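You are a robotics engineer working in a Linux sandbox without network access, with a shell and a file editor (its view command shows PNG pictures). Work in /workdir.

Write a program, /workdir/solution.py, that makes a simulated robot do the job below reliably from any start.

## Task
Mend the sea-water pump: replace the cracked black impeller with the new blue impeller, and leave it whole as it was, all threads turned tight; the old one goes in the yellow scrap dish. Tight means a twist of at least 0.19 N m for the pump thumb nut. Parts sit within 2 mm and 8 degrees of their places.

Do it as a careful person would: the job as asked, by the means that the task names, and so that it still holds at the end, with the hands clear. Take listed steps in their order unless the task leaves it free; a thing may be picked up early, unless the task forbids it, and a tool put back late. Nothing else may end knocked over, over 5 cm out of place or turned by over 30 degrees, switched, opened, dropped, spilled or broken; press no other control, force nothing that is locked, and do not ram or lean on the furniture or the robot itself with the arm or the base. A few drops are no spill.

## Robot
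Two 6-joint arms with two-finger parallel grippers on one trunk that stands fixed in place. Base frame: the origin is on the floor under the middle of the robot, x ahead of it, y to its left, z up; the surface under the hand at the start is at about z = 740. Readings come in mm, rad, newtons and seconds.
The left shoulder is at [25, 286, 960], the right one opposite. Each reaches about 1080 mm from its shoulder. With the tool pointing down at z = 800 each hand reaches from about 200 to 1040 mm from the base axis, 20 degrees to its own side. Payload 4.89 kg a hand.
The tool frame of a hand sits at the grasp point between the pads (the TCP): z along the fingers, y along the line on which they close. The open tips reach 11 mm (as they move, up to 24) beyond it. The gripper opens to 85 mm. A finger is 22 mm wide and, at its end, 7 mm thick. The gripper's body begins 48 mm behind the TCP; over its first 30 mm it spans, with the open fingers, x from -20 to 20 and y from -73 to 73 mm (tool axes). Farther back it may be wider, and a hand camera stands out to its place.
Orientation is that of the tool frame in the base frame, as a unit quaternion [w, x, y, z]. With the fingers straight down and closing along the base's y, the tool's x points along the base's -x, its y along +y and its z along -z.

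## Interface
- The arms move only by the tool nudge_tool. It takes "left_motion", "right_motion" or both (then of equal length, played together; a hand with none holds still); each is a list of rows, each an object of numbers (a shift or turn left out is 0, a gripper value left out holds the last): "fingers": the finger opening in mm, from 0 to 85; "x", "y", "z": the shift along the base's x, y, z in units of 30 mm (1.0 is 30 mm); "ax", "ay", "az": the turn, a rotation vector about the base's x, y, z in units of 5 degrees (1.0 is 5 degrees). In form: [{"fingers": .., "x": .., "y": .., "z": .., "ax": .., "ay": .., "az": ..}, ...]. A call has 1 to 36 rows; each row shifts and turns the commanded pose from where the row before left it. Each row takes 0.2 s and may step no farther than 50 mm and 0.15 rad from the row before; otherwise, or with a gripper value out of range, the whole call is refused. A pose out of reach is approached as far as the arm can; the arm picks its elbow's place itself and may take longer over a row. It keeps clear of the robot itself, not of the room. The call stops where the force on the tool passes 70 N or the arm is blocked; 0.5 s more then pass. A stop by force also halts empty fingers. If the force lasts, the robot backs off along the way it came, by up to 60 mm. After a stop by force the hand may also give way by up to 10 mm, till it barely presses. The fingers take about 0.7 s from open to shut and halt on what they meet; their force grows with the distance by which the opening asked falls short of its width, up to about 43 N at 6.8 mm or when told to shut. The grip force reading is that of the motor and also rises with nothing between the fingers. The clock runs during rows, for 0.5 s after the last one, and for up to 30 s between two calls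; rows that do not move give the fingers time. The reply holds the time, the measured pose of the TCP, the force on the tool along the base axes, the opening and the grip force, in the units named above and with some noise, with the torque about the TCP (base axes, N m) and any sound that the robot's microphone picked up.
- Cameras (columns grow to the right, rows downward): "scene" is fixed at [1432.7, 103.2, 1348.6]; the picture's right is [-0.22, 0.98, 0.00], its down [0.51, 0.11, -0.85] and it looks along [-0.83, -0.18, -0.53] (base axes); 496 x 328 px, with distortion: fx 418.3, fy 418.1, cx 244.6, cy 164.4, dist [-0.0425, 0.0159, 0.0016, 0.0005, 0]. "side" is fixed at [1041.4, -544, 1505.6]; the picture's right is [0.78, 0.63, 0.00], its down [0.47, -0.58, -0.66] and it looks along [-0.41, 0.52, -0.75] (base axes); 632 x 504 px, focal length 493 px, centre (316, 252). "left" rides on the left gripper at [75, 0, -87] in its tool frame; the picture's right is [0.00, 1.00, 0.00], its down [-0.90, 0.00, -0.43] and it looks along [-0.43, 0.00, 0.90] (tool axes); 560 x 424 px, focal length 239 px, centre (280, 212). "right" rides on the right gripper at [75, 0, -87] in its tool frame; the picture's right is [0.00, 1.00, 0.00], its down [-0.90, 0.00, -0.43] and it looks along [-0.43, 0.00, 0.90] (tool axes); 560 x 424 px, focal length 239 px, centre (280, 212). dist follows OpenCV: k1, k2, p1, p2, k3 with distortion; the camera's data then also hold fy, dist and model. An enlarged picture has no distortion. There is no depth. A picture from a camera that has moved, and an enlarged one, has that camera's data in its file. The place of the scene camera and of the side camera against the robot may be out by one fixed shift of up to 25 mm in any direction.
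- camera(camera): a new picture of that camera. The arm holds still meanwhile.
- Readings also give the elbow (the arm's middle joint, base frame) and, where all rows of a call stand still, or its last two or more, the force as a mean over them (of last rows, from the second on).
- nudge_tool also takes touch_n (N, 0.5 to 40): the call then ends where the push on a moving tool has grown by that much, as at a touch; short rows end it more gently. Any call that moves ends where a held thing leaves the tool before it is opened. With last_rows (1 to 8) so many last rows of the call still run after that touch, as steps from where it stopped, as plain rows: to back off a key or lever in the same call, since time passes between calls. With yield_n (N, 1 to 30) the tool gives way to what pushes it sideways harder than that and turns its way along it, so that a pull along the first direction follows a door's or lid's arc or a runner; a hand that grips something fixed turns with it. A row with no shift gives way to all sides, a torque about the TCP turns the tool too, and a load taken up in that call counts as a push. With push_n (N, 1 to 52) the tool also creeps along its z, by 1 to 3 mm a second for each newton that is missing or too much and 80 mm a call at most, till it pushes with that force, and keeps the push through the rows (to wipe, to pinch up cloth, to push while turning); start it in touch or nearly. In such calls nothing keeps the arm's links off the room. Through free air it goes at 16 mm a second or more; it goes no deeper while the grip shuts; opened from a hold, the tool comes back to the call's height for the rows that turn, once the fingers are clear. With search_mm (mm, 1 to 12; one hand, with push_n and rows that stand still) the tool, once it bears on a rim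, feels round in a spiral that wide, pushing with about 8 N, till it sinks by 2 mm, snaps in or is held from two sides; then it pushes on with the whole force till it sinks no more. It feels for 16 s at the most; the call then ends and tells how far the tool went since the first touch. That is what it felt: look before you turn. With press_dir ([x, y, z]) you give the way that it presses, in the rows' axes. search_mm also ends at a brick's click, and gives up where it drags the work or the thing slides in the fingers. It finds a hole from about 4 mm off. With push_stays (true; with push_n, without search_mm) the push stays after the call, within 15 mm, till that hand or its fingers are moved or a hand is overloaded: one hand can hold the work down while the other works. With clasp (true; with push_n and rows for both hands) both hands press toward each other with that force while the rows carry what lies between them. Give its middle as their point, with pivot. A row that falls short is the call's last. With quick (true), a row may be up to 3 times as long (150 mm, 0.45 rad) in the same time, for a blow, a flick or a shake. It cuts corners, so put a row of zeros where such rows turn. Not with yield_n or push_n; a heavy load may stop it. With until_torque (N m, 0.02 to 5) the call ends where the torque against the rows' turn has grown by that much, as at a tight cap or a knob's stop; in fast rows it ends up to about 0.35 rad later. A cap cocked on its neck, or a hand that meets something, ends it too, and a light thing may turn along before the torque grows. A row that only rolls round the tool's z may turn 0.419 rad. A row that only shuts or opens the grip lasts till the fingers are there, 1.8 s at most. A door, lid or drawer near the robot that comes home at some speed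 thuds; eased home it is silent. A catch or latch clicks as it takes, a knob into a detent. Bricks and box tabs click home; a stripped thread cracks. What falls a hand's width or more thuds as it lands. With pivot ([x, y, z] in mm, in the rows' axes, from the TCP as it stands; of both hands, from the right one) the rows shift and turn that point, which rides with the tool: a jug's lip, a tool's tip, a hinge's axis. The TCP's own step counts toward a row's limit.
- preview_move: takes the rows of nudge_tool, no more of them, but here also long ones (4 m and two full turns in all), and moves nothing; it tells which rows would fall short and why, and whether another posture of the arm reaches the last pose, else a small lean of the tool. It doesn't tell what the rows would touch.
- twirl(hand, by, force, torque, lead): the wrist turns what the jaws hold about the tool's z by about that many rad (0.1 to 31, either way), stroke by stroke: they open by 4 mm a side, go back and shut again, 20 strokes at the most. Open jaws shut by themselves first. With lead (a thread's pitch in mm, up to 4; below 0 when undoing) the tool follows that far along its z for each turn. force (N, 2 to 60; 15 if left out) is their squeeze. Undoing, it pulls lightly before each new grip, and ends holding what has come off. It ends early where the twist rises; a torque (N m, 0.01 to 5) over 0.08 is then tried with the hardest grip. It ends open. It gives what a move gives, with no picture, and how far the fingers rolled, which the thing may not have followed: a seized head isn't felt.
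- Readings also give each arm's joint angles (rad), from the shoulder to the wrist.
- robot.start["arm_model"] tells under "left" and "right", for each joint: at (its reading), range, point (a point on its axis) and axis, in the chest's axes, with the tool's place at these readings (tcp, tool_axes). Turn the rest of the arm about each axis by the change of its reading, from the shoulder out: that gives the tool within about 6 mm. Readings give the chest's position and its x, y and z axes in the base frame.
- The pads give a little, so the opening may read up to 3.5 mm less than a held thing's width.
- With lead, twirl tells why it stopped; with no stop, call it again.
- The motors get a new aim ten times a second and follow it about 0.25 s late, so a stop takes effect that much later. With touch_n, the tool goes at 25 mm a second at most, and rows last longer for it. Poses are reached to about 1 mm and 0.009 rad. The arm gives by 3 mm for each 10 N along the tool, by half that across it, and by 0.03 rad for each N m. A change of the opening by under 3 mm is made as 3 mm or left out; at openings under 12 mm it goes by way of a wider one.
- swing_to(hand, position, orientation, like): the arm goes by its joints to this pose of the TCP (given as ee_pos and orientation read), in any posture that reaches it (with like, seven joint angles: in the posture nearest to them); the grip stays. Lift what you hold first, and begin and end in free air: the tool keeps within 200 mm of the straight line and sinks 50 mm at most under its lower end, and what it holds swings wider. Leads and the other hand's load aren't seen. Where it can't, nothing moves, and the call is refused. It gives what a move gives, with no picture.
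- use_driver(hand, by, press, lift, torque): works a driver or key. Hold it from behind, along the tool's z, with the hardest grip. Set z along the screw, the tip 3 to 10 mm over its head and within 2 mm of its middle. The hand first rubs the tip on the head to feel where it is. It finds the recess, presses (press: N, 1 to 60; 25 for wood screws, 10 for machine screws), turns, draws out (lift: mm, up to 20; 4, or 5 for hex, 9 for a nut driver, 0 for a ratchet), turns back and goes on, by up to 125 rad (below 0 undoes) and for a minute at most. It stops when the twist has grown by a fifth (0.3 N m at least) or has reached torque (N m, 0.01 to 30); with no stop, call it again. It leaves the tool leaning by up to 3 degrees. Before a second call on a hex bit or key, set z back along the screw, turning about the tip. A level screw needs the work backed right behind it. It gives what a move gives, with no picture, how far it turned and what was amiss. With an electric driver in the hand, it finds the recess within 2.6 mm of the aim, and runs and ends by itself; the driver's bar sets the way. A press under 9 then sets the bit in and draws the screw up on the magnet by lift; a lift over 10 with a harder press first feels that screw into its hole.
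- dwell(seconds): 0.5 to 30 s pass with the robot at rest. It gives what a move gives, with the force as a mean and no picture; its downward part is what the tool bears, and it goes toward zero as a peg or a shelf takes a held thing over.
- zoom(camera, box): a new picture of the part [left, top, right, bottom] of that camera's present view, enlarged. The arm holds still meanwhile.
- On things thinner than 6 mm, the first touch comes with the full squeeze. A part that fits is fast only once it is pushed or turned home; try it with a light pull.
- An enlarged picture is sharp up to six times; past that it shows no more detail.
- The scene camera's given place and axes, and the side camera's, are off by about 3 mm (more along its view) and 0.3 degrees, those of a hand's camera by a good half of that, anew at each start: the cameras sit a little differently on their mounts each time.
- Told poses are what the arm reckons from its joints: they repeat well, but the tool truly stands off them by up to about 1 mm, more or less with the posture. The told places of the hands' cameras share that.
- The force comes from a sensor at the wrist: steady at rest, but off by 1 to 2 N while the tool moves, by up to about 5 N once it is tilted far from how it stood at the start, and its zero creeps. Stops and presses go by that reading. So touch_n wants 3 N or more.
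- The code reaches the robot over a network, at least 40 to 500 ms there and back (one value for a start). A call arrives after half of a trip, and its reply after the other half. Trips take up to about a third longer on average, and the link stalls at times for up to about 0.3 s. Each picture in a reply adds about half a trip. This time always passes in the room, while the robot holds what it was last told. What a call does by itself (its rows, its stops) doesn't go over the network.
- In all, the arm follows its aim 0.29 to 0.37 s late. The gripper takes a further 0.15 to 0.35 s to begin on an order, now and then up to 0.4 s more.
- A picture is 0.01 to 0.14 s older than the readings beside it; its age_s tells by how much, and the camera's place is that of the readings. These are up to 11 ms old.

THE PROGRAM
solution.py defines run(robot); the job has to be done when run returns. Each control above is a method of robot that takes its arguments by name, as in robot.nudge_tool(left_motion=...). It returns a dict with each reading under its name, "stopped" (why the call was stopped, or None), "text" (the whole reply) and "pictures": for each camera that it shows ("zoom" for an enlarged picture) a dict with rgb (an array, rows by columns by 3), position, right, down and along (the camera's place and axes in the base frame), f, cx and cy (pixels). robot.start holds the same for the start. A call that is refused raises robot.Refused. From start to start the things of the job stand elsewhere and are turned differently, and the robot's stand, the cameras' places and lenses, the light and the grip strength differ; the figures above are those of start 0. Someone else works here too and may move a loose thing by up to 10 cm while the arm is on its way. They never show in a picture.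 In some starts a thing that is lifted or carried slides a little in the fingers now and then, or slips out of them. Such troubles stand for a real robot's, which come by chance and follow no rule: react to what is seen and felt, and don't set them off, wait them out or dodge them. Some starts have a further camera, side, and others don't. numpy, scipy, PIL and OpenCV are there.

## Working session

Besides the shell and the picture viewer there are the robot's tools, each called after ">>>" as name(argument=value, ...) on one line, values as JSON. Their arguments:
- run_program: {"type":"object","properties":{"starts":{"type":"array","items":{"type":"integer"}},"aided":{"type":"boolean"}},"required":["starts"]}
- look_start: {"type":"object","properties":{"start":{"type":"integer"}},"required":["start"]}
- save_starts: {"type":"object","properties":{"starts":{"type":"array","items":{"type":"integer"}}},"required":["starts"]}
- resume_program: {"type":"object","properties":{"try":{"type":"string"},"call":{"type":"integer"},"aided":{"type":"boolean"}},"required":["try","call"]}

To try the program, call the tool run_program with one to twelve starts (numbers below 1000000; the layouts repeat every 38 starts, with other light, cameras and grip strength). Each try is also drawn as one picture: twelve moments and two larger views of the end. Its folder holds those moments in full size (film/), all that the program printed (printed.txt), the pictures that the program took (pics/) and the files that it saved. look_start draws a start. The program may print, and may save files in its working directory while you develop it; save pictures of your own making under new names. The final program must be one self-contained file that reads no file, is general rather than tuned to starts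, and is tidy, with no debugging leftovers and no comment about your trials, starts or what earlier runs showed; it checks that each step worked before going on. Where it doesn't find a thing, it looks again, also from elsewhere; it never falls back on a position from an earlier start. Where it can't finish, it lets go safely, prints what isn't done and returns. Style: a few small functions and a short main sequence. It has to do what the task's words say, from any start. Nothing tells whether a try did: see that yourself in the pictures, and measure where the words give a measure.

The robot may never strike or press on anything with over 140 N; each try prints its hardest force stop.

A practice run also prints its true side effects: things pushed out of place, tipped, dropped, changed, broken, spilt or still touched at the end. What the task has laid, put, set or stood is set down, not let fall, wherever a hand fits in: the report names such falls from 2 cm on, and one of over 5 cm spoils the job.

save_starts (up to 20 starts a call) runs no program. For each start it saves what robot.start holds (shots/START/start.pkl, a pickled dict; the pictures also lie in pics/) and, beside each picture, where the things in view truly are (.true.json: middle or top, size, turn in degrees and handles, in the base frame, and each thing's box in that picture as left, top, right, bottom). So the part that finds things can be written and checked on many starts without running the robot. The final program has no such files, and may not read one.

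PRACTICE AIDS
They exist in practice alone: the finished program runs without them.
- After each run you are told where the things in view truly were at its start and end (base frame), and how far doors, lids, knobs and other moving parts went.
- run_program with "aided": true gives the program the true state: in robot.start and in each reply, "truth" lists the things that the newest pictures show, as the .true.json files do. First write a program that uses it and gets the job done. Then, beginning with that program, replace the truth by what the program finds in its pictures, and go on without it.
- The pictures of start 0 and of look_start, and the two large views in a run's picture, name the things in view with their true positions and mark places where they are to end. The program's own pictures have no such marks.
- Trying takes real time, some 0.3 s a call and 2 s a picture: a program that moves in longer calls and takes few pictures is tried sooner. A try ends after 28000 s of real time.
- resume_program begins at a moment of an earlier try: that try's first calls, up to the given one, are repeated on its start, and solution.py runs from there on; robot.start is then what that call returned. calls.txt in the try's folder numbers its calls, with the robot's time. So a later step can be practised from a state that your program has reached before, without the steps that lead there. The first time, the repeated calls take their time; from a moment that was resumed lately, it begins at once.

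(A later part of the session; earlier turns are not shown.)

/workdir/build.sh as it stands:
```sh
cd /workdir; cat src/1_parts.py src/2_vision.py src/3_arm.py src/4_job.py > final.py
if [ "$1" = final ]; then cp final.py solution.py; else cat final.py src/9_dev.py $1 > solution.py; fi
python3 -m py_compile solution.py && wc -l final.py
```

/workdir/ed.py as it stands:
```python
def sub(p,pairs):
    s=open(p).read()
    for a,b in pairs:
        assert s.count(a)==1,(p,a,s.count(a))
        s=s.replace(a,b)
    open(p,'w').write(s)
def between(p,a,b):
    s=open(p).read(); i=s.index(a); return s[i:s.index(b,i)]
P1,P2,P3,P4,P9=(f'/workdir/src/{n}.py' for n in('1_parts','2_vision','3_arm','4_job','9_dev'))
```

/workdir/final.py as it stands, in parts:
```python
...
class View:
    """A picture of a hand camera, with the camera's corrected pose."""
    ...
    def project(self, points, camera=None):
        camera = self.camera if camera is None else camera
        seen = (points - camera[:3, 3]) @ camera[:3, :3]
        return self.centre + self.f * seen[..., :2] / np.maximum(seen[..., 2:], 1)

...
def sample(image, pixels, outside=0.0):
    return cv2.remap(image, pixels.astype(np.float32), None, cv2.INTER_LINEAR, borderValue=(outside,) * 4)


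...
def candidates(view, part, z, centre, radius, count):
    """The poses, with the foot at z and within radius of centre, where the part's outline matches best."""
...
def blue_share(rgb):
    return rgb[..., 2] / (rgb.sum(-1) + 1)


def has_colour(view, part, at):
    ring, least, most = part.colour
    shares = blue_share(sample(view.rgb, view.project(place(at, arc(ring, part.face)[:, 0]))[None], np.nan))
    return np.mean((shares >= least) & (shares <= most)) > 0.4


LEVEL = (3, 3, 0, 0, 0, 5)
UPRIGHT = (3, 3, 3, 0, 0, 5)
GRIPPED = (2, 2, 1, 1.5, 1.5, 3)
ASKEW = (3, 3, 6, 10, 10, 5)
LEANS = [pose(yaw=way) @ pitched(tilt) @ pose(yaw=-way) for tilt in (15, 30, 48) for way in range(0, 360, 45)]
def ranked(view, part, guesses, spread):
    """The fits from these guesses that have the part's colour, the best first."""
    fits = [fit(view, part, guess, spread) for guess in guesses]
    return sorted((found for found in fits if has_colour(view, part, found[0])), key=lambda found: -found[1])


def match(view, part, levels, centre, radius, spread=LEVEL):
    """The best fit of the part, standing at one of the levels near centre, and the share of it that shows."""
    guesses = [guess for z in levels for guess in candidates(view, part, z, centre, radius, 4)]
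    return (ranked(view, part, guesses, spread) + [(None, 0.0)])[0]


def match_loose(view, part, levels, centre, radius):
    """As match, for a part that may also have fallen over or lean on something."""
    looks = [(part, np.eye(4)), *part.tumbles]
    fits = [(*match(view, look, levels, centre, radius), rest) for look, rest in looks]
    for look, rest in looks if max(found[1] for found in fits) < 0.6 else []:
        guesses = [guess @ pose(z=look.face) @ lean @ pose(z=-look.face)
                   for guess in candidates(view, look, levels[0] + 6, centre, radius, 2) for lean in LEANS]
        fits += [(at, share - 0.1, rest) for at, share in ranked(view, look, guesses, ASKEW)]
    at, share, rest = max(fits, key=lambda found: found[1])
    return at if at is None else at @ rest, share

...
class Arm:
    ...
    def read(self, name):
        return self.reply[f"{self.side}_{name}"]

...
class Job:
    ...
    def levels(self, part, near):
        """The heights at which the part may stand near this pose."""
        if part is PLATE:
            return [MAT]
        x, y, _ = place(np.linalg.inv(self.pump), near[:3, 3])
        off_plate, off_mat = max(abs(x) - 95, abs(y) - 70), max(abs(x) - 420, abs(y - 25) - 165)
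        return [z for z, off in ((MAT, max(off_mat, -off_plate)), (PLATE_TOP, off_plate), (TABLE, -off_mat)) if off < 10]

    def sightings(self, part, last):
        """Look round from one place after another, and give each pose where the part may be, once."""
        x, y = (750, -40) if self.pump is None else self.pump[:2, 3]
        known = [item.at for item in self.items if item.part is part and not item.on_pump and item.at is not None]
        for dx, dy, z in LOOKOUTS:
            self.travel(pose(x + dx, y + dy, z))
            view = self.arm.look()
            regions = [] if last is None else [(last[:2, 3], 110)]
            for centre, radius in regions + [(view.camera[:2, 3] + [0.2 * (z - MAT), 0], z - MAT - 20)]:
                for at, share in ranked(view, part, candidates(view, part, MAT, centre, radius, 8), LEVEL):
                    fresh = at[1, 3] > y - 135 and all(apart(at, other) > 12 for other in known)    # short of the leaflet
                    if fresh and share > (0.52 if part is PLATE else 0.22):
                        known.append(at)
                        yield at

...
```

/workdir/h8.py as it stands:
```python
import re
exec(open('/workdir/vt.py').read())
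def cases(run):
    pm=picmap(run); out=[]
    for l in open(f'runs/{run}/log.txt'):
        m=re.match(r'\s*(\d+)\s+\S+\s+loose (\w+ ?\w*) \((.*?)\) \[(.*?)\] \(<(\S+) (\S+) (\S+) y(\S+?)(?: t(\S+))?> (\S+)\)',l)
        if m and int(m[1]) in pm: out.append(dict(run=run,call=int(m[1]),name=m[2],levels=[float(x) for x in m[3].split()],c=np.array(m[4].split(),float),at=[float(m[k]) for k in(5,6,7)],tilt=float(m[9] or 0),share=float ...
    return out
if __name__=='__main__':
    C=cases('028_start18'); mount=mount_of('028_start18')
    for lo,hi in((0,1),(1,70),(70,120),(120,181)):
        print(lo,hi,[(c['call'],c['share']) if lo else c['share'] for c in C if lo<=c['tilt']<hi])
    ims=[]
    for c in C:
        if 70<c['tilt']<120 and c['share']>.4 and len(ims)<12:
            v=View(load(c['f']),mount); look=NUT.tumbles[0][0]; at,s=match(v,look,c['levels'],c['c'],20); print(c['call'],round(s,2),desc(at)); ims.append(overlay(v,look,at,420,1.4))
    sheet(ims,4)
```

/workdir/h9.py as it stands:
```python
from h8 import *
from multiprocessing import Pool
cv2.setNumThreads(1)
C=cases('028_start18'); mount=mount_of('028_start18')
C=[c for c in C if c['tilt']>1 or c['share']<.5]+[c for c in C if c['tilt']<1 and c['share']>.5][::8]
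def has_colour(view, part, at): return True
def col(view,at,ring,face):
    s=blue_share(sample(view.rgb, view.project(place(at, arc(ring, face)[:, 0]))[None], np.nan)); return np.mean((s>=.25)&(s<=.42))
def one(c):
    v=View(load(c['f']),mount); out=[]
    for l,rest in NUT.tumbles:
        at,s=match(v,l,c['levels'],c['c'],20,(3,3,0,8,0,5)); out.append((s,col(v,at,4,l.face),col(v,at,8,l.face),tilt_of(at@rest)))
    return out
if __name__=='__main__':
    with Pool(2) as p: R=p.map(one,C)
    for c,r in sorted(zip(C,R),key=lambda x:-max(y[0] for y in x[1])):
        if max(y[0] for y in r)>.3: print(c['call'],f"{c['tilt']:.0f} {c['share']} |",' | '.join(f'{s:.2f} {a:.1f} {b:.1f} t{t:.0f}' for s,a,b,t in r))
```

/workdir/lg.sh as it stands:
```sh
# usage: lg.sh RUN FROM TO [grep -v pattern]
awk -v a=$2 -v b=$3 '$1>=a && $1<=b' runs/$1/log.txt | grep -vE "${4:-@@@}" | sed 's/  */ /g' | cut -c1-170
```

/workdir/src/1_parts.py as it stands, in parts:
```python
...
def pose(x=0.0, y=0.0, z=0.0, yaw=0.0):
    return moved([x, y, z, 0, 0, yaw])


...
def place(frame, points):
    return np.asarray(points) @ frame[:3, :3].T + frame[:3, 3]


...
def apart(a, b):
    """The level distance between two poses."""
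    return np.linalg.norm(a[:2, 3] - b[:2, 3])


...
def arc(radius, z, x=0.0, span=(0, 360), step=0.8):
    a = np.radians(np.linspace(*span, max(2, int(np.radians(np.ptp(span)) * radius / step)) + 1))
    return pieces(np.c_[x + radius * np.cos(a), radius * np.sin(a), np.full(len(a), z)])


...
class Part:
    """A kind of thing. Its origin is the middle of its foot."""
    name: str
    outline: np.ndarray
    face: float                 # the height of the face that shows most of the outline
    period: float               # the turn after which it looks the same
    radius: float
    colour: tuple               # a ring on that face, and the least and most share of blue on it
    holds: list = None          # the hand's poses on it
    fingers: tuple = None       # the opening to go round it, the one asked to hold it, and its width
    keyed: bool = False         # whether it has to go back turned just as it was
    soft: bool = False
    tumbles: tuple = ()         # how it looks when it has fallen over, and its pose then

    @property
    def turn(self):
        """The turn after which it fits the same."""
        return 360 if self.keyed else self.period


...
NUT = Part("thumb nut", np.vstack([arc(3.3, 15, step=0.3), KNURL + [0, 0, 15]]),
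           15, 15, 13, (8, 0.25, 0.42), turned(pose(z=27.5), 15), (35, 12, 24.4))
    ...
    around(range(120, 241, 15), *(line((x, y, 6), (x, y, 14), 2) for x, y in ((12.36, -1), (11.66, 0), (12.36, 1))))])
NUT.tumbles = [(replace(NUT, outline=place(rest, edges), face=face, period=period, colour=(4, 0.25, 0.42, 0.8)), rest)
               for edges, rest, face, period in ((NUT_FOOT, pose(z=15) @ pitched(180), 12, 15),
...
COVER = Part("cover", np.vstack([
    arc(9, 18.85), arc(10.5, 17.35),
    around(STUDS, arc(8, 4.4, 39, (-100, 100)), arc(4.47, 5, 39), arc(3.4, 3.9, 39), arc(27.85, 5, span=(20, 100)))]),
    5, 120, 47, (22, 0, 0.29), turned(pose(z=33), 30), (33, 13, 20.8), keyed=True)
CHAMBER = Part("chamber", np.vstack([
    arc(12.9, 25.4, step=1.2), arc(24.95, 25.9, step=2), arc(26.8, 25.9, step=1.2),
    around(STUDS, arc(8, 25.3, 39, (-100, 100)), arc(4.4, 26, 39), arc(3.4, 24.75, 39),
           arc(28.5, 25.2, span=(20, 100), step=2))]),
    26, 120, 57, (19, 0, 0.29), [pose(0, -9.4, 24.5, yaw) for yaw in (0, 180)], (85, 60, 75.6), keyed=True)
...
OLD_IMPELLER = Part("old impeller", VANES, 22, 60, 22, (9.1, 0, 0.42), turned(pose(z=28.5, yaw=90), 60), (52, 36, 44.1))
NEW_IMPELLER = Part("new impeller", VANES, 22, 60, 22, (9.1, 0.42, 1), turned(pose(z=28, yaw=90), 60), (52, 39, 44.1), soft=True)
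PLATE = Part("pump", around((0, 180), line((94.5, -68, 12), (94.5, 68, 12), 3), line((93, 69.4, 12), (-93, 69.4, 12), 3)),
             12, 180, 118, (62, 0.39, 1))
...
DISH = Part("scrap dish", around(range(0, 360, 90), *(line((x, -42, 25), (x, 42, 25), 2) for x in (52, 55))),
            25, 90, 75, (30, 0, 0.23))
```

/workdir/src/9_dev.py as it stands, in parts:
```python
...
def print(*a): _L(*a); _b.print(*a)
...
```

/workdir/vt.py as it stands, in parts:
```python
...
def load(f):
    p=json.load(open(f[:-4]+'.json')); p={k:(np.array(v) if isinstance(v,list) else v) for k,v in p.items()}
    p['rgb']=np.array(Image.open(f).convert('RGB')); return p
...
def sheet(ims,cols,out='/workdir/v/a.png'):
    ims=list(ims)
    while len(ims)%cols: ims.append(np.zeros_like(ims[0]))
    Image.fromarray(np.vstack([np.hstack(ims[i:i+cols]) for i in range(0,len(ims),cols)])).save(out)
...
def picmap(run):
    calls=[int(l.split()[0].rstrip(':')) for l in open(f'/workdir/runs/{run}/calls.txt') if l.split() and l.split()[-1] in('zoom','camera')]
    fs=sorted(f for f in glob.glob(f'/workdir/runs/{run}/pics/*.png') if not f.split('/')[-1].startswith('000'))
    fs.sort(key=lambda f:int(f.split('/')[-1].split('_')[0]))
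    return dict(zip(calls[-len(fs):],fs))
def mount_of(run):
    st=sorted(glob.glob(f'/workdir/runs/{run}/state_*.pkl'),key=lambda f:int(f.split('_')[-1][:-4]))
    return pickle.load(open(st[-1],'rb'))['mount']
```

```bash
cd /workdir && sed -i 's/^def has_colour(view, part, at): return True/import h8; h8.has_colour=lambda *a:True/' h9.py; time python3 h9.py
```

```text
836 37 0.89 | 0.21 1.0 1.0 t178 | 0.36 1.0 1.0 t90 | 0.98 1.0 1.0 t38
753 37 0.88 | 0.21 1.0 1.0 t176 | 0.38 1.0 1.0 t90 | 0.97 1.0 1.0 t38
755 0 0.26 | 0.25 1.0 1.0 t170 | 0.37 1.0 1.0 t90 | 0.97 1.0 1.0 t38
591 0 0.23 | 0.23 1.0 1.0 t178 | 0.37 1.0 1.0 t90 | 0.97 1.0 1.0 t38
686 0 0.23 | 0.23 1.0 1.0 t179 | 0.38 1.0 1.0 t90 | 0.97 1.0 1.0 t38
787 0 0.23 | 0.19 1.0 1.0 t176 | 0.39 1.0 1.0 t90 | 0.97 1.0 1.0 t38
641 0 0.25 | 0.18 1.0 1.0 t178 | 0.39 1.0 1.0 t90 | 0.97 1.0 1.0 t38
627 0 0.26 | 0.23 1.0 1.0 t180 | 0.40 1.0 1.0 t90 | 0.96 1.0 1.0 t38
1169 180 0.95 | 0.95 1.0 1.0 t180 | 0.28 1.0 1.0 t90 | 0.49 0.9 1.0 t38
789 180 0.95 | 0.95 1.0 1.0 t180 | 0.24 0.8 0.8 t90 | 0.46 0.9 1.0 t39
603 108 0.27 | 0.24 1.0 1.0 t177 | 0.36 1.0 1.0 t90 | 0.95 1.0 1.0 t38
717 37 0.85 | 0.22 1.0 1.0 t175 | 0.33 1.0 1.0 t90 | 0.93 1.0 1.0 t38
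791 180 0.93 | 0.93 1.0 1.0 t180 | 0.25 0.3 0.7 t90 | 0.48 0.9 1.0 t38
373 180 0.93 | 0.93 1.0 1.0 t180 | 0.27 0.9 1.0 t90 | 0.50 0.9 1.0 t38
1167 180 0.92 | 0.93 1.0 1.0 t180 | 0.26 1.0 1.0 t90 | 0.44 0.9 1.0 t38
526 180 0.92 | 0.92 1.0 1.0 t180 | 0.24 1.0 0.8 t90 | 0.44 0.9 1.0 t38
360 180 0.92 | 0.92 1.0 1.0 t180 | 0.31 0.9 1.0 t90 | 0.48 1.0 1.0 t38
1037 180 0.91 | 0.91 1.0 1.0 t180 | 0.30 1.0 1.0 t90 | 0.47 0.9 1.0 t39
719 37 0.8 | 0.23 1.0 1.0 t178 | 0.34 1.0 1.0 t90 | 0.89 1.0 1.0 t38
1467 180 0.88 | 0.89 1.0 1.0 t180 | 0.25 1.0 1.0 t90 | 0.45 0.9 1.0 t39
481 38 0.79 | 0.21 1.0 1.0 t176 | 0.26 1.0 1.0 t90 | 0.89 1.0 1.0 t38
479 37 0.81 | 0.20 1.0 1.0 t178 | 0.24 1.0 1.0 t90 | 0.88 1.0 1.0 t38
868 180 0.84 | 0.85 1.0 1.0 t180 | 0.27 1.0 1.0 t90 | 0.46 0.9 1.0 t38
713 61 0.32 | 0.25 1.0 1.0 t180 | 0.35 1.0 1.0 t90 | 0.84 1.0 1.0 t38
1020 180 0.78 | 0.78 1.0 1.0 t180 | 0.31 1.0 1.0 t90 | 0.39 1.0 1.0 t38
1022 180 0.74 | 0.74 1.0 1.0 t180 | 0.26 1.0 1.0 t90 | 0.41 1.0 1.0 t38
978 0 0.83 | 0.18 1.0 1.0 t178 | 0.17 0.9 1.0 t90 | 0.69 1.0 1.0 t38
1059 90 0.56 | 0.29 1.0 1.0 t171 | 0.68 1.0 1.0 t90 | 0.35 1.0 1.0 t37
1562 0 0.81 | 0.25 1.0 1.0 t174 | 0.19 1.0 1.0 t90 | 0.68 1.0 1.0 t38
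1482 93 0.57 | 0.27 1.0 1.0 t180 | 0.67 1.0 1.0 t90 | 0.29 1.0 1.0 t38
1182 92 0.55 | 0.28 1.0 1.0 t172 | 0.67 1.0 1.0 t90 | 0.35 0.8 1.0 t38
541 92 0.6 | 0.28 1.0 1.0 t177 | 0.66 1.0 1.0 t90 | 0.31 1.0 1.0 t38
883 93 0.59 | 0.26 1.0 1.0 t179 | 0.66 1.0 1.0 t90 | 0.31 1.0 1.0 t38
569 0 0.88 | 0.23 1.0 1.0 t179 | 0.22 1.0 0.9 t90 | 0.66 1.0 1.0 t38
1383 0 0.89 | 0.28 1.0 1.0 t174 | 0.18 1.0 1.0 t90 | 0.65 0.9 1.0 t38
416 0 0.86 | 0.27 1.0 1.0 t175 | 0.19 1.0 1.0 t90 | 0.65 0.9 1.0 t38
1490 90 0.55 | 0.27 1.0 1.0 t179 | 0.64 1.0 1.0 t90 | 0.31 1.0 1.0 t38
1049 90 0.59 | 0.28 1.0 1.0 t175 | 0.64 1.0 1.0 t90 | 0.34 1.0 1.0 t38
804 90 0.53 | 0.28 1.0 1.0 t171 | 0.64 1.0 1.0 t90 | 0.28 1.0 1.0 t38
244 0 0.86 | 0.26 1.0 1.0 t180 | 0.18 1.0 1.0 t90 | 0.64 0.9 1.0 t38
312 92 0.58 | 0.27 1.0 1.0 t177 | 0.64 1.0 1.0 t90 | 0.27 1.0 1.0 t38
1150 0 0.77 | 0.26 1.0 1.0 t176 | 0.16 1.0 1.0 t90 | 0.64 1.0 1.0 t39
1404 90 0.55 | 0.27 1.0 1.0 t176 | 0.63 1.0 1.0 t90 | 0.26 1.0 1.0 t38
297 92 0.55 | 0.26 1.0 1.0 t172 | 0.63 1.0 1.0 t90 | 0.30 1.0 1.0 t38
1184 92 0.55 | 0.29 0.9 1.0 t167 | 0.63 1.0 1.0 t90 | 0.34 1.0 1.0 t38
881 92 0.58 | 0.26 1.0 1.0 t175 | 0.63 1.0 1.0 t90 | 0.30 1.0 1.0 t38
1051 92 0.55 | 0.26 1.0 1.0 t174 | 0.63 1.0 1.0 t90 | 0.29 1.0 1.0 t38
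891 92 0.61 | 0.30 1.0 1.0 t167 | 0.62 1.0 1.0 t90 | 0.28 1.0 1.0 t38
1290 0 0.74 | 0.24 1.0 1.0 t178 | 0.20 1.0 1.0 t90 | 0.62 1.0 1.0 t39
1402 90 0.58 | 0.29 1.0 1.0 t177 | 0.62 1.0 1.0 t90 | 0.27 1.0 1.0 t37
698 0 0.86 | 0.28 1.0 1.0 t173 | 0.19 1.0 1.0 t90 | 0.62 1.0 1.0 t38
904 92 0.54 | 0.27 1.0 1.0 t177 | 0.62 1.0 1.0 t90 | 0.28 1.0 1.0 t37
387 92 0.6 | 0.27 1.0 1.0 t176 | 0.62 1.0 1.0 t90 | 0.34 1.0 1.0 t38
435 86 0.56 | 0.27 1.0 1.0 t178 | 0.62 1.0 1.0 t90 | 0.31 1.0 1.0 t38
385 90 0.58 | 0.26 0.9 1.0 t173 | 0.61 1.0 0.9 t90 | 0.27 0.9 1.0 t38
539 90 0.62 | 0.28 1.0 0.9 t165 | 0.60 1.0 1.0 t90 | 0.35 1.0 1.0 t38
1480 92 0.56 | 0.26 1.0 1.0 t175 | 0.59 1.0 1.0 t90 | 0.29 1.0 1.0 t38
906 92 0.55 | 0.29 1.0 1.0 t165 | 0.59 1.0 1.0 t90 | 0.32 1.0 1.0 t38
1492 90 0.59 | 0.24 1.0 1.0 t177 | 0.58 1.0 1.0 t90 | 0.32 1.0 1.0 t38
914 92 0.57 | 0.25 1.0 1.0 t175 | 0.57 1.0 1.0 t90 | 0.29 1.0 1.0 t37
295 92 0.52 | 0.26 1.0 1.0 t176 | 0.57 1.0 1.0 t90 | 0.29 1.0 1.0 t38
806 92 0.56 | 0.26 1.0 1.0 t172 | 0.57 1.0 1.0 t90 | 0.33 1.0 1.0 t40
310 90 0.6 | 0.31 1.0 1.0 t172 | 0.51 1.0 1.0 t90 | 0.30 1.0 1.0 t38
431 88 0.25 | 0.18 0.8 0.2 t173 | 0.36 1.0 1.0 t90 | 0.28 0.3 0.2 t38
900 90 0.24 | 0.20 1.0 1.0 t176 | 0.35 1.0 1.0 t90 | 0.29 1.0 1.0 t38
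783 90 0.28 | 0.27 0.6 0.3 t180 | 0.34 0.7 0.1 t90 | 0.28 0.5 0.2 t38
1225 90 0.27 | 0.15 0.4 0.4 t175 | 0.33 0.5 0.4 t90 | 0.23 0.3 0.6 t39
1094 90 0.19 | 0.15 0.4 0.1 t177 | 0.22 0.4 0.4 t90 | 0.32 0.3 0.1 t38
1104 90 0.31 | 0.17 0.5 0.4 t171 | 0.32 0.5 0.4 t90 | 0.25 0.3 0.6 t39
1341 76 0.25 | 0.31 0.7 0.1 t172 | 0.29 0.5 0.2 t90 | 0.30 0.5 0.2 t38
635 22 0.26 | 0.26 0.0 0.4 t174 | 0.24 0.0 0.5 t90 | 0.31 0.0 0.4 t38
1398 90 0.23 | 0.16 1.0 1.0 t177 | 0.23 1.0 1.0 t90 | 0.31 1.0 1.0 t38
293 90 0.37 | 0.16 0.6 0.4 t177 | 0.31 0.5 0.5 t90 | 0.28 0.3 0.1 t38
1349 90 0.22 | 0.15 0.4 0.1 t171 | 0.27 0.2 0.6 t90 | 0.31 0.4 0.1 t38
962 90 0.32 | 0.17 0.5 0.4 t173 | 0.30 0.5 0.5 t90 | 0.29 0.3 0.1 t38
1012 90 0.26 | 0.29 0.8 0.3 t172 | 0.30 0.5 0.2 t90 | 0.27 0.4 0.2 t38
1092 90 0.33 | 0.18 0.5 0.4 t172 | 0.30 0.5 0.5 t90 | 0.28 0.3 0.2 t38
1278 89 0.16 | 0.16 0.5 0.1 t177 | 0.25 0.4 0.4 t90 | 0.30 0.3 0.5 t39
974 90 0.28 | 0.16 0.8 0.1 t174 | 0.30 0.4 0.1 t90 | 0.27 0.3 0.1 t38
1233 90 0.27 | 0.18 0.8 0.2 t173 | 0.29 0.6 0.2 t90 | 0.30 0.3 0.3 t37
1217 90 0.31 | 0.13 0.3 0.1 t176 | 0.29 0.5 0.1 t90 | 0.30 0.3 0.1 t38
real	0m58.900s
user	1m54.924s
sys	0m1.280s
```

```bash
cd /workdir && python3 - <<'E'
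from ed import *
sub(P1,[(', period=period, colour=(4, 0.25, 0.42, 0.8)), rest)',', period=period), rest)')])
sub(P2,[(between(P2,'    looks = [(part','    at, share, rest = max'),'''    looks = [(part, np.eye(4)), *part.tumbles]
    fits = [(*match(view, look, levels, centre, radius, LEVEL if look is part else ROLLED), rest) for look, rest in looks]
    for look, rest in looks[:2] if max(found[1] for found in fits) < 0.6 else []:
        guesses = [guess @ pose(z=look.face) @ lean @ pose(z=-look.face)
                   for guess in candidates(view, look, levels[0] + 6, centre, radius, 2) for lean in LEANS]
        fits += [(at, share - 0.1, rest) for at, share in ranked(view, look, guesses, ASKEW)]
'''),
('GRIPPED = (','ROLLED = (3, 3, 0, 8, 0, 5)\nGRIPPED = (')])
E
cat > h11.py <<'E'
import re
from h8 import *
from multiprocessing import Pool
cv2.setNumThreads(1)
parts={p.name:p for p in (NUT,COVER,CHAMBER,OLD_IMPELLER,NEW_IMPELLER,PLATE,DISH)}
def col(view,part,at):
    ring,a,b=part.colour; s=blue_share(sample(view.rgb, view.project(place(at, arc(ring, part.face)[:, 0]))[None], np.nan)); return np.mean((s>=a)&(s<=b))
def one(run):
    pm=picmap(run); mount=mount_of(run); out={}; conf=[]
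    for l in open(f'runs/{run}/log.txt'):
        m=re.match(r'\s*(\d+)\s+\S+\s+(?:match|loose) (\w+ ?[a-z]*) r (\d+) \(<(\S+) (\S+) (\S+) y(\S+?)(?: t(\S+))?> (\S+)\)',l)
        if m and int(m[1]) in pm and float(m[9])>.5:
            p=parts[m[2].strip()]; v=View(load(pm[int(m[1])]),mount); at=pose(*(float(m[k]) for k in(4,5,6,7)))
            out.setdefault(p.name,[]).append(col(v,p,at))
            if p is NUT and m[3]=='20' and at[2,3]<750:
                conf.append((round(match(v,NUT,[749],at[:2,3],20)[1],2),round(match(v,NUT.tumbles[2][0],[749],at[:2,3],20,ROLLED)[1],2)))
    return run,{k:round(float(min(v)),2) for k,v in out.items()},sorted(conf,key=lambda c:c[0]-c[1])[:2]
if __name__=='__main__':
    with Pool(2) as p:
        for r in p.map(one,[f'024_start{n}' for n in (15,17,18,20,21,22,23,24,25,26,28,29)]): print(*r)
E
time python3 h11.py
```

```text
024_start15 {'pump': 0.54, 'thumb nut': 1.0, 'cover': 0.69, 'chamber': 1.0, 'scrap dish': 1.0, 'old impeller': 1.0, 'new impeller': 1.0} [(0.89, 0.63), (0.93, 0.66)]
024_start17 {'pump': 0.63, 'thumb nut': 1.0, 'cover': 1.0} [(0.91, 0.63), (0.94, 0.64)]
024_start18 {'pump': 0.57, 'thumb nut': 1.0, 'cover': 0.8, 'chamber': 1.0, 'scrap dish': 1.0, 'old impeller': 1.0, 'new impeller': 1.0} [(0.83, 0.61), (0.84, 0.62)]
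024_start20 {'pump': 0.57, 'thumb nut': 1.0, 'cover': 0.67, 'chamber': 1.0, 'scrap dish': 1.0, 'old impeller': 1.0, 'new impeller': 1.0} [(0.86, 0.59), (0.87, 0.6)]
024_start21 {'pump': 0.59, 'thumb nut': 1.0, 'cover': 0.74, 'chamber': 1.0, 'scrap dish': 1.0, 'old impeller': 1.0, 'new impeller': 1.0} [(0.92, 0.66), (0.92, 0.66)]
024_start22 {'pump': 0.6, 'thumb nut': 1.0, 'cover': 0.7, 'chamber': 1.0, 'scrap dish': 1.0, 'old impeller': 1.0, 'new impeller': 1.0} [(0.81, 0.59), (0.83, 0.59)]
024_start23 {'pump': 0.57, 'thumb nut': 1.0, 'cover': 0.78, 'chamber': 1.0, 'scrap dish': 1.0, 'old impeller': 1.0, 'new impeller': 1.0} [(0.84, 0.62), (0.87, 0.63)]
024_start24 {'pump': 0.58, 'thumb nut': 1.0, 'cover': 0.72, 'chamber': 1.0, 'scrap dish': 1.0, 'old impeller': 1.0, 'new impeller': 1.0} [(0.44, 0.52), (0.41, 0.48)]
024_start25 {'pump': 0.63, 'thumb nut': 1.0, 'cover': 0.74, 'chamber': 1.0, 'scrap dish': 1.0, 'old impeller': 1.0, 'new impeller': 1.0} [(0.63, 0.52), (0.65, 0.52)]
024_start26 {'pump': 0.58, 'thumb nut': 1.0, 'cover': 0.72, 'chamber': 1.0, 'scrap dish': 1.0, 'old impeller': 1.0, 'new impeller': 1.0} [(0.67, 0.49), (0.73, 0.54)]
024_start28 {'pump': 0.58, 'thumb nut': 1.0, 'cover': 0.69, 'chamber': 1.0, 'scrap dish': 1.0, 'old impeller': 1.0, 'new impeller': 1.0} [(0.87, 0.62), (0.88, 0.61)]
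024_start29 {'pump': 0.57, 'thumb nut': 1.0, 'cover': 0.74, 'chamber': 1.0, 'scrap dish': 1.0, 'old impeller': 1.0, 'new impeller': 1.0} [(0.75, 0.57), (0.85, 0.65)]
real	0m37.528s
user	1m4.829s
sys	0m1.510s
```

```bash
cd /workdir && python3 - <<'E'
from ed import *
sub(P1,[(', period=period), rest)',', period=period, plain=0.7), rest)'),
('''    keyed: bool = False ''','''    plain: float = 0.4          # how much of the ring has to show the colour
    keyed: bool = False ''')])
sub(P2,[('(shares <= most)) > 0.4','(shares <= most)) > part.plain')])
sub(P4,[('apart(at, other) > 12','apart(at, other) > 18')])
E
sh lg.sh 028_start18 1049 1062 'TRUE (y|n|pump [cpkl])|^ *[0-9]+ +[0-9.]+ +[<>] (lift|attempt|pick|lower|set_d|find|grasp)|> best' | sed 's/ e\[.*//;s/F\[.*T[-0-9.]* //' | cut -c1-160;sh lg.sh 028_start18 1480 1490 'TRUE (y|n|pump [cpkl])|^ *[0-9]+ +[0-9.]+ +[<>] (lift|attempt|pick|lower|set_d|find|grasp)|> best' | sed 's/ e\[.*//;s/F\[.*T[-0-9.]* //' | cut -c1-160; sh lg.sh 028_start18 287 312 'TRUE (y|n|pump [cpkl])|^ *[0-9]+ +[0-9.]+ +[<>] (lift|attempt|pick|lower|set_d|find|grasp)|> best' | sed 's/ e\[.*//;s/F\[.*T[-0-9.]* //' | cut -c1-160; ls runs/024_start20/state*; grep -n "attempt" runs/024_start20/log.txt | cut -c1-80
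```

```text
1049 1967.3 loose thumb nut (749.00) [712. 33.49] (<699.8 39.1 761.4 y24.0 t90.0> 0.59) 3.5s
1050 1971.9 . r 1 [85] [719.3, 39.0, 890.1] y0.3 w84.8 g0.0
1051 1971.9 loose thumb nut (749.00) [699.83 39.14] (<696.7 40.1 771.8 y-161.6 t92.5> 0.55) 4.1s
1051 1971.9 < best_hold <703.1 32.4 788.9 y140.0> 
1052 1978.4 . r 7 [35] [703.0, 32.2, 890.1] y140.3 w35.6 g0.0
1053 1982.1 . r 15 {'touch_n': 6} [702.9, 32.4, 819.9] y140.3 w35.6 g0.1
1054 1984.2 . r 7 {'touch_n': 6} [702.4, 32.6, 788.2] y140.3 w35.6 g0.1
1055 1987.1 . r 1 [12] [703.3, 32.8, 795.7] y140.4 w10.0 g0.8 STOP the held thing left the tool; the comman 
1055 1987.1 Trouble: a part slipped out of the fingers.
1056 1988.4 . r 1 [18.0] [703.3, 32.7, 794.6] y140.3 w18.0 g0.1
1057 1990.1 . r 5 [703.7, 32.8, 889.3] y140.3 w18.0 g0.1
1058 1992.2 . r 7 [85] [716.9, 40.5, 889.4] y-0.3 w85.2 g0.1
1059 1992.2 loose thumb nut (749.00) [696.7 40.1] (<697.9 37.5 761.4 y45.8 t90.0> 0.56) 3.9s
1059 1992.2 < best_hold <705.8 31.3 778.9 y140.0> 
1060 1998.5 . r 7 [35] [706.5, 31.4, 889.2] y140.0 w34.8 g0.1
1061 2002.6 . r 17 {'touch_n': 6} [706.4, 31.5, 807.7] y139.9 w34.8 g0.0
1062 2004.5 . r 6 {'touch_n': 6} [706.2, 31.3, 778.8] y139.9 w34.8 g0.0
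1480 2767.6 loose thumb nut (749.00) [765.46 30.76] (<757.2 40.2 768.5 y45.5 t92.4> 0.56) 3.7s
1481 2772.5 . r 1 [85] [776.5, 40.2, 890.0] y-0.1 w85.2 g0.1
1482 2772.5 loose thumb nut (749.00) [757.2 40.22] (<755.9 41.2 772.7 y174.8 t92.7> 0.57) 4.1s
1482 2772.5 < best_hold <762.2 33.5 789.7 y135.0> 
1483 2779.0 . r 7 [35] [761.7, 33.7, 890.8] y134.8 w35.2 g0.0
1484 2782.8 . r 15 {'touch_n': 6} [761.6, 33.8, 819.5] y134.7 w35.2 g0.0
1485 2784.9 . r 7 {'touch_n': 6} [763.5, 33.6, 789.0] y134.7 w35.2 g0.0
1486 2787.9 . r 1 [12] [765.0, 34.5, 797.2] y134.8 w12.4 g0.4 STOP the held thing left the tool; the comman 
1486 2787.9 Trouble: a part slipped out of the fingers.
1487 2789.2 . r 1 [20.4] [764.9, 34.5, 796.2] y134.8 w20.4 g0.1
1488 2790.9 . r 5 [764.8, 34.6, 889.4] y134.8 w20.4 g0.0
1489 2793.0 . r 7 [85] [776.2, 41.0, 889.8] y-0.1 w85.2 g0.1
1490 2793.0 loose thumb nut (749.00) [755.88 41.24] (<762.7 43.8 761.4 y40.6 t90.0> 0.55) 4.3s
 287 539.8 DROP pump thumb nut 64 24 [761. 37.] [(657, 33, 756, 0), (712, 33, 756, 0), (772, -1, 762, 90)]
 288 541.1 . r 2 [85] [781.2, 36.9, 890.2] y-0.2 w85.2 g0.0
 289 541.1 loose thumb nut (749.00) [761.2 37.46] (<769.3 11.8 761.4 y85.2 t90.0> 0.15) 2.4s
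 290 546.3 . r 5 [85] [666.0, -65.9, 1030.1] y-0.2 w85.2 g0.0
 292 549.1 . r 5 [85] [803.4, -38.7, 891.0] y-0.2 w85.2 g0.2
 293 549.1 loose thumb nut (761.00) [783.28 -38.75] (<785.7 -46.7 773.4 y150.2 t90.0> 0.37) 4.1s
 294 555.2 . r 1 [85] [790.2, -2.0, 889.6] y-0.2 w85.2 g0.1
 295 555.2 loose thumb nut (749.00) [769.56 -0.53] (<763.6 3.3 770.0 y-146.3 t91.8> 0.52) 4.0s
 296 561.2 . r 1 [85] [783.8, 3.1, 890.6] y-0.2 w85.2 g0.0
 297 561.2 loose thumb nut (749.00) [763.59 3.26] (<763.6 3.2 767.9 y120.5 t92.2> 0.55) 3.2s
 297 561.2 < best_hold <772.5 -1.4 785.0 y115.0> 
 298 566.6 . r 6 [35] [773.3, -1.9, 890.2] y114.9 w35.6 g0.0
 299 570.3 . r 15 {'touch_n': 6} [772.6, -1.4, 815.0] y114.7 w35.6 g0.0
 300 572.4 . r 7 {'touch_n': 6} [772.6, -1.3, 785.1] y114.7 w35.6 g0.1
 301 574.5 . r 1 [12] [772.6, -1.3, 785.3] y114.7 w15.2 g18.2
 301 574.5 TRUE pump thumb nut (772, -1, 761, -64, 90)
 302 576.2 . r 5 [772.7, -1.4, 890.6] y114.7 w15.2 g18.6
 302 576.2 TRUE pump thumb nut (772, -1, 867, -64, 90)
 302 576.2 Trouble: the thumb nut is not upright in the fingers.
 302 576.2 > lay_aside
 302 576.2 > stand_up <765.5 30.8 749.0 y0.1>
 303 577.3 . r 2 [765.6, 30.9, 889.8] y128.0 w15.2 g18.4
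 303 577.3 TRUE pump thumb nut (765, 31, 866, -50, 90)
 304 578.5 . r 2 [765.3, 30.5, 839.3] y127.9 w15.2 g18.5
 304 578.5 TRUE pump thumb nut (765, 31, 816, -50, 89)
 305 581.0 . r 9 [755.4, 43.6, 797.3] y127.9 w15.2 g18.8
 305 581.0 TRUE pump thumb nut (657, 33, 756, 107, 0)
 305 581.0 TRUE pump thumb nut (712, 33, 756, 93, 0)
 305 581.0 TRUE pump thumb nut (768, 27, 786, -51, 90)
 306 584.8 . r 18 {'touch_n': 4} [755.5, 43.4, 772.9] y127.5 w15.2 g18.6 STOP the force on the tool changed by as much 
 306 584.8 TRUE pump thumb nut (769, 27, 761, -51, 90)
 307 586.1 . r 1 [35] [755.5, 43.4, 772.9] y127.5 w34.8 g0.2
 307 586.1 TRUE pump thumb nut (783, 9, 762, 129, 90)
 308 588.6 . r 9 [755.4, 43.1, 889.7] y127.6 w34.8 g0.0
 308 588.6 < stand_up None 
 309 590.7 . r 7 [85] [785.2, 30.9, 889.5] y0.1 w85.2 g0.1
 310 590.7 loose thumb nut (749.00) [765.46 30.76] (<778.2 4.1 761.4 y56.1 t90.0> 0.60) 2.3s
 311 594.2 . r 1 [85] [798.3, 4.7, 890.1] y0.2 w85.2 g0.1
 312 594.2 loose thumb nut (749.00) [778.17 4.05] (<775.4 3.3 769.6 y147.3 t92.2> 0.58) 2.3s
 312 594.2 < best_hold <783.1 9.6 786.8 y-135.0> 
runs/024_start20/state_115.pkl
runs/024_start20/state_123.pkl
runs/024_start20/state_134.pkl
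runs/024_start20/state_14.pkl
runs/024_start20/state_142.pkl
runs/024_start20/state_153.pkl
runs/024_start20/state_161.pkl
runs/024_start20/state_174.pkl
runs/024_start20/state_185.pkl
runs/024_start20/state_195.pkl
runs/024_start20/state_208.pkl
runs/024_start20/state_216.pkl
runs/024_start20/state_230.pkl
runs/024_start20/state_238.pkl
runs/024_start20/state_251.pkl
runs/024_start20/state_259.pkl
runs/024_start20/state_27.pkl
runs/024_start20/state_293.pkl
runs/024_start20/state_301.pkl
runs/024_start20/state_335.pkl
runs/024_start20/state_343.pkl
runs/024_start20/state_377.pkl
runs/024_start20/state_393.pkl
runs/024_start20/state_409.pkl
runs/024_start20/state_425.pkl
runs/024_start20/state_437.pkl
runs/024_start20/state_440.pkl
runs/024_start20/state_441.pkl
runs/024_start20/state_51.pkl
runs/024_start20/state_59.pkl
runs/024_start20/state_6.pkl
runs/024_start20/state_83.pkl
runs/024_start20/state_91.pkl
9:   0    0.0 > attempt choose_arm
20:   6   10.4 > attempt calibrate
40:  14   22.4 > attempt pull_within_reach
79:  27   43.2 > attempt take_off thumb nut0
151:  59  128.2 > attempt take_off thumb nut1
225:  91  211.7 > attempt take_off thumb nut2
298: 123  296.0 > attempt take_off cover
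343: 142  321.9 > attempt take_off chamber
389: 161  347.1 > attempt scrap old impeller
446: 185  378.6 > attempt put_on new impeller
508: 208  407.5 > attempt put_on chamber
571: 230  452.5 > attempt put_on cover
630: 251  478.1 > attempt put_on thumb nut2
725: 293  572.0 > attempt put_on thumb nut1
821: 335  660.7 > attempt put_on thumb nut0
918: 377  754.8 > attempt tighten thumb nut0
948: 393  774.4 > attempt tighten thumb nut1
977: 409  791.6 > attempt tighten thumb nut2
1007: 425  812.3 > attempt put_pump_back
1042: 437  829.4 > attempt scrap old impeller
1052: 440  832.8 > attempt withdraw
```

```bash
cd /workdir && (echo "RUN,CALL,SEED,N,MIX='024_start20',251,3,16,(.45,.6)"; cat x4.py) > x.py; sh build.sh x.py
```

```text
990 final.py
```

>>> resume_program(try="024_start20", call=251, aided=true)

```text
start 20: the program ran to its end; ended at 3207 s after 1574 calls; force stops 0; side effects: none; picture: runs/029_start20/film.png
truly, at the start (base frame, mm): new blue impeller middle [647.0, 120.0, 760.0], turned 54.0 degrees; pump chamber middle [845.0, -4.0, 808.0], turned 180.0 degrees; pump cover middle [845.0, -4.0, 830.0], turned 180.0 degrees; pump thumb nut middle [845.0, -34.0, 833.0], turned 180.0 degrees; pump thumb nut middle [879.0, 24.0, 833.0], turned 180.0 degrees; pump thumb nut middle [811.0, 24.0, 833.0], turned 180.0 degrees; yellow scrap dish inside top [545.0, 10.0, 753.0], turned 180.0 degrees; pump leaflet middle [856.0, -267.0, 873.0], turned -179.0 degrees; yellow scrap dish middle [545.0, 10.0, 761.0], turned 180.0 degrees
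truly, at the end (base frame, mm): 
he fingers.
RECOVERED 404 457
DROP pump thumb nut 75 32 [833. 129.] [(740, 136, 756, 0), (890, 140, 756, 0), (839, 114, 756, 0)]
RECOVERED 472 488
DROP pump thumb nut 107 18 [809.  49.] [(823, 59, 771, 37), (890, 140, 756, 0), (825, 133, 756, 0)]
Trouble: the thumb nut is not upright in the fingers.
RECOVERED 503 534
DROP pump thumb nut 28 11 [861.  28.] [(740, 137, 756, 0), (874, 64, 768, 180), (825, 133, 756, 0)]
Trouble: the thumb nut is not upright in the fingers.
Trouble: the thumb nut is not upright in the fingers.
RECOVERED 549 602
DROP pump thumb nut 94 30 [830. 136.] [(740, 137, 756, 0), (889, 139, 756, 0), (839, 124, 756, 0)]
RECOVERED 617 633
DROP pump thumb nut 29 7 [826. -29.] [(827, -20, 837, 49), (889, 139, 756, 0), (824, 133, 756, 0)]
Trouble: the thumb nut is not to be found.
Trouble: the thumb nut is not to be found.
Trouble: the thumb nut is not to be found.
Trouble: the thumb nut is not to be found.
Trouble: the thumb nut is not to be found.
Trouble: the thumb nut is not to be found.
Trouble: the thumb nut is not to be found.
Trouble: the thumb nut is not to be found.
Trouble: the thumb nut is not to be found.
Trouble: the thumb nut is not to be found.
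FAILED 648 1137
DROP pump thumb nut 28 8 [794.  30.] [(827, -20, 837, 49), (889, 139, 756, 0), (785, 71, 768, 180)]
Trouble: the thumb nut is not upright in the fingers.
Trouble: the thumb nut is not upright in the fingers.
RECOVERED 1152 1207
DROP pump thumb nut 97 23 [883. 144.] [(827, -20, 837, 48), (930, 154, 756, 180), (824, 133, 756, 0)]
Trouble: the thumb nut is not upright in the fingers.
Trouble: the thumb nut is not upright in the fingers.
RECOVERED 1222 1290
DROP pump thumb nut 108 25 [831. 127.] [(827, -20, 837, 48), (890, 140, 756, 0), (841, 119, 756, 0)]
RECOVERED 1305 1321
DROP pump thumb nut 29 1 [865.  23.] []
RECOVERED 1336 1401
Trouble: the thumb nut is not to be found.
DROP pump thumb nut 74 21 [831. 126.] []
Trouble: the thumb nut is not upright in the fingers.
RECOVERED 1476 1504
DROP pump thumb nut 33 1 [860.  27.] []
Trouble: the thumb nut is not to be found.
Trouble: the thumb nut is not upright in the fingers.
RECOVERED 1557 1650
DROP pump thumb nut 93 22 [825. 137.] []
Trouble: the thumb nut is not upright in the fingers.
RECOVERED 1685 1717
DROP pump thumb nut 105 29 [750.  68.] []
Trouble: the thumb nut is not upright in the fingers.
Trouble: the thumb nut is not upright in the fingers.
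Trouble: the thumb nut is not upright in the fingers.
RECOVERED 1766 1825
```

```bash
cd /workdir; ls runs | tail -3; head -14 runs/029_start20/printed.txt; sh lg.sh 029_start20 648 700 'TRUE (y|n|pump [cpkl])|^ *[0-9]+ +[0-9.]+ +[<>] (lift|attempt|pick|lower|set_d|find|grasp)|> best|\. l' | cut -c1-160; python3 - <<'E'
exec(open('/workdir/vt.py').read())
pm=picmap('029_start20')
cs=[c for c in pm if 647<=c<=660][:6]; print(cs)
sheet([np.array(Image.open(pm[c]).convert('RGB').resize((560,424))) for c in cs],3)
E
```

```text
027_start18
028_start18
029_start20
DROP pump thumb nut 89 11 [818. 139.] [(740, 136, 756, 0), (891, 139, 756, 0), (846, 179, 756, 180)]
Trouble: the thumb nut is not upright in the fingers.
Trouble: the thumb nut is not upright in the fingers.
RECOVERED 298 346
DROP pump thumb nut 79 22 [744. 129.] [(762, 142, 759, 37), (891, 139, 756, 0), (824, 133, 756, 0)]
Trouble: the thumb nut is not upright in the fingers.
RECOVERED 361 389
DROP pump thumb nut 102 26 [805.  90.] [(740, 136, 756, 0), (792, 132, 762, 90), (824, 133, 756, 0)]
Trouble: the thumb nut is not upright in the fingers.
Trouble: the thumb nut is not upright in the fingers.
RECOVERED 404 457
DROP pump thumb nut 75 32 [833. 129.] [(740, 136, 756, 0), (890, 140, 756, 0), (839, 114, 756, 0)]
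RECOVERED 472 488
DROP pump thumb nut 107 18 [809.  49.] [(823, 59, 771, 37), (890, 140, 756, 0), (825, 133, 756, 0)]
 648 1160.9 DROP pump thumb nut 29 7 [826. -29.] [(827, -20, 837, 49), (889, 139, 756, 0), (824, 133, 756, 0)]
 650 1162.1 match pump r 20 (<829.4 7.3 749.0 y0.4> 0.98) 0.3s
 651 1162.1 match thumb nut r 6 (<824.1 -27.3 834.4 y0.3> 0.24) 0.2s
 653 1163.9 loose thumb nut (761.00) [826.56 -27.85] (<832.9 -33.5 773.3 y169.4 t89.9> 0.29) 1.9s
 657 1169.8 loose thumb nut (761.00) [881.45 -29.76] (None 0.00) 2.4s
 659 1173.4 loose thumb nut (761.00) [836.12 25.96] (None 0.00) 2.7s
 661 1178.7 loose thumb nut (749.00) [544.45 11.26] (<549.4 9.9 749.0 y12.6> 0.24) 2.6s
 665 1185.6 loose thumb nut (761.00) [821.25 6.22] (None 0.00) 2.0s
 667 1188.7 loose thumb nut (749.00 761.00) [928.52 -20.79] (<925.2 -11.7 761.0 y8.3> 0.09) 3.5s
 671 1196.2 loose thumb nut (761.00) [810.29 -12.07] (<819.2 -22.2 761.0 y15.7> 0.17) 2.4s
 673 1200.0 loose thumb nut (761.00) [871.23 64.31] (<867.6 53.8 770.9 y7.7 t57.7> 0.11) 2.9s
 681 1212.9 loose thumb nut (761.00) [900.08 9.31] (<893.5 4.2 761.0 y0.7> 0.16) 2.2s
 683 1216.2 loose thumb nut (761.00) [834.18 -8.01] (<853.9 -19.8 765.5 y175.2 t37.5> 0.22) 1.9s
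 685 1219.3 loose thumb nut (761.00) [813.58 64.93] (None 0.00) 2.3s
 689 1226.3 loose thumb nut (761.00) [837.15 64.23] (None 0.00) 2.3s
 693 1231.7 loose thumb nut (761.00) [859.02 -23.57] (<846.7 -42.9 773.4 y-179.0 t90.0> 0.40) 2.0s
 695 1234.7 loose thumb nut (761.00) [899.15 33.97] (<874.8 40.9 773.3 y20.3 t49.6> 0.06) 2.2s
 697 1239.5 Trouble: the thumb nut is not to be found.
 699 1242.4 loose thumb nut (761.00) [826.56 -27.85] (<833.2 -32.8 773.4 y-1.0 t90.0> 0.29) 2.1s
[648, 650, 651, 653, 655, 657]
```

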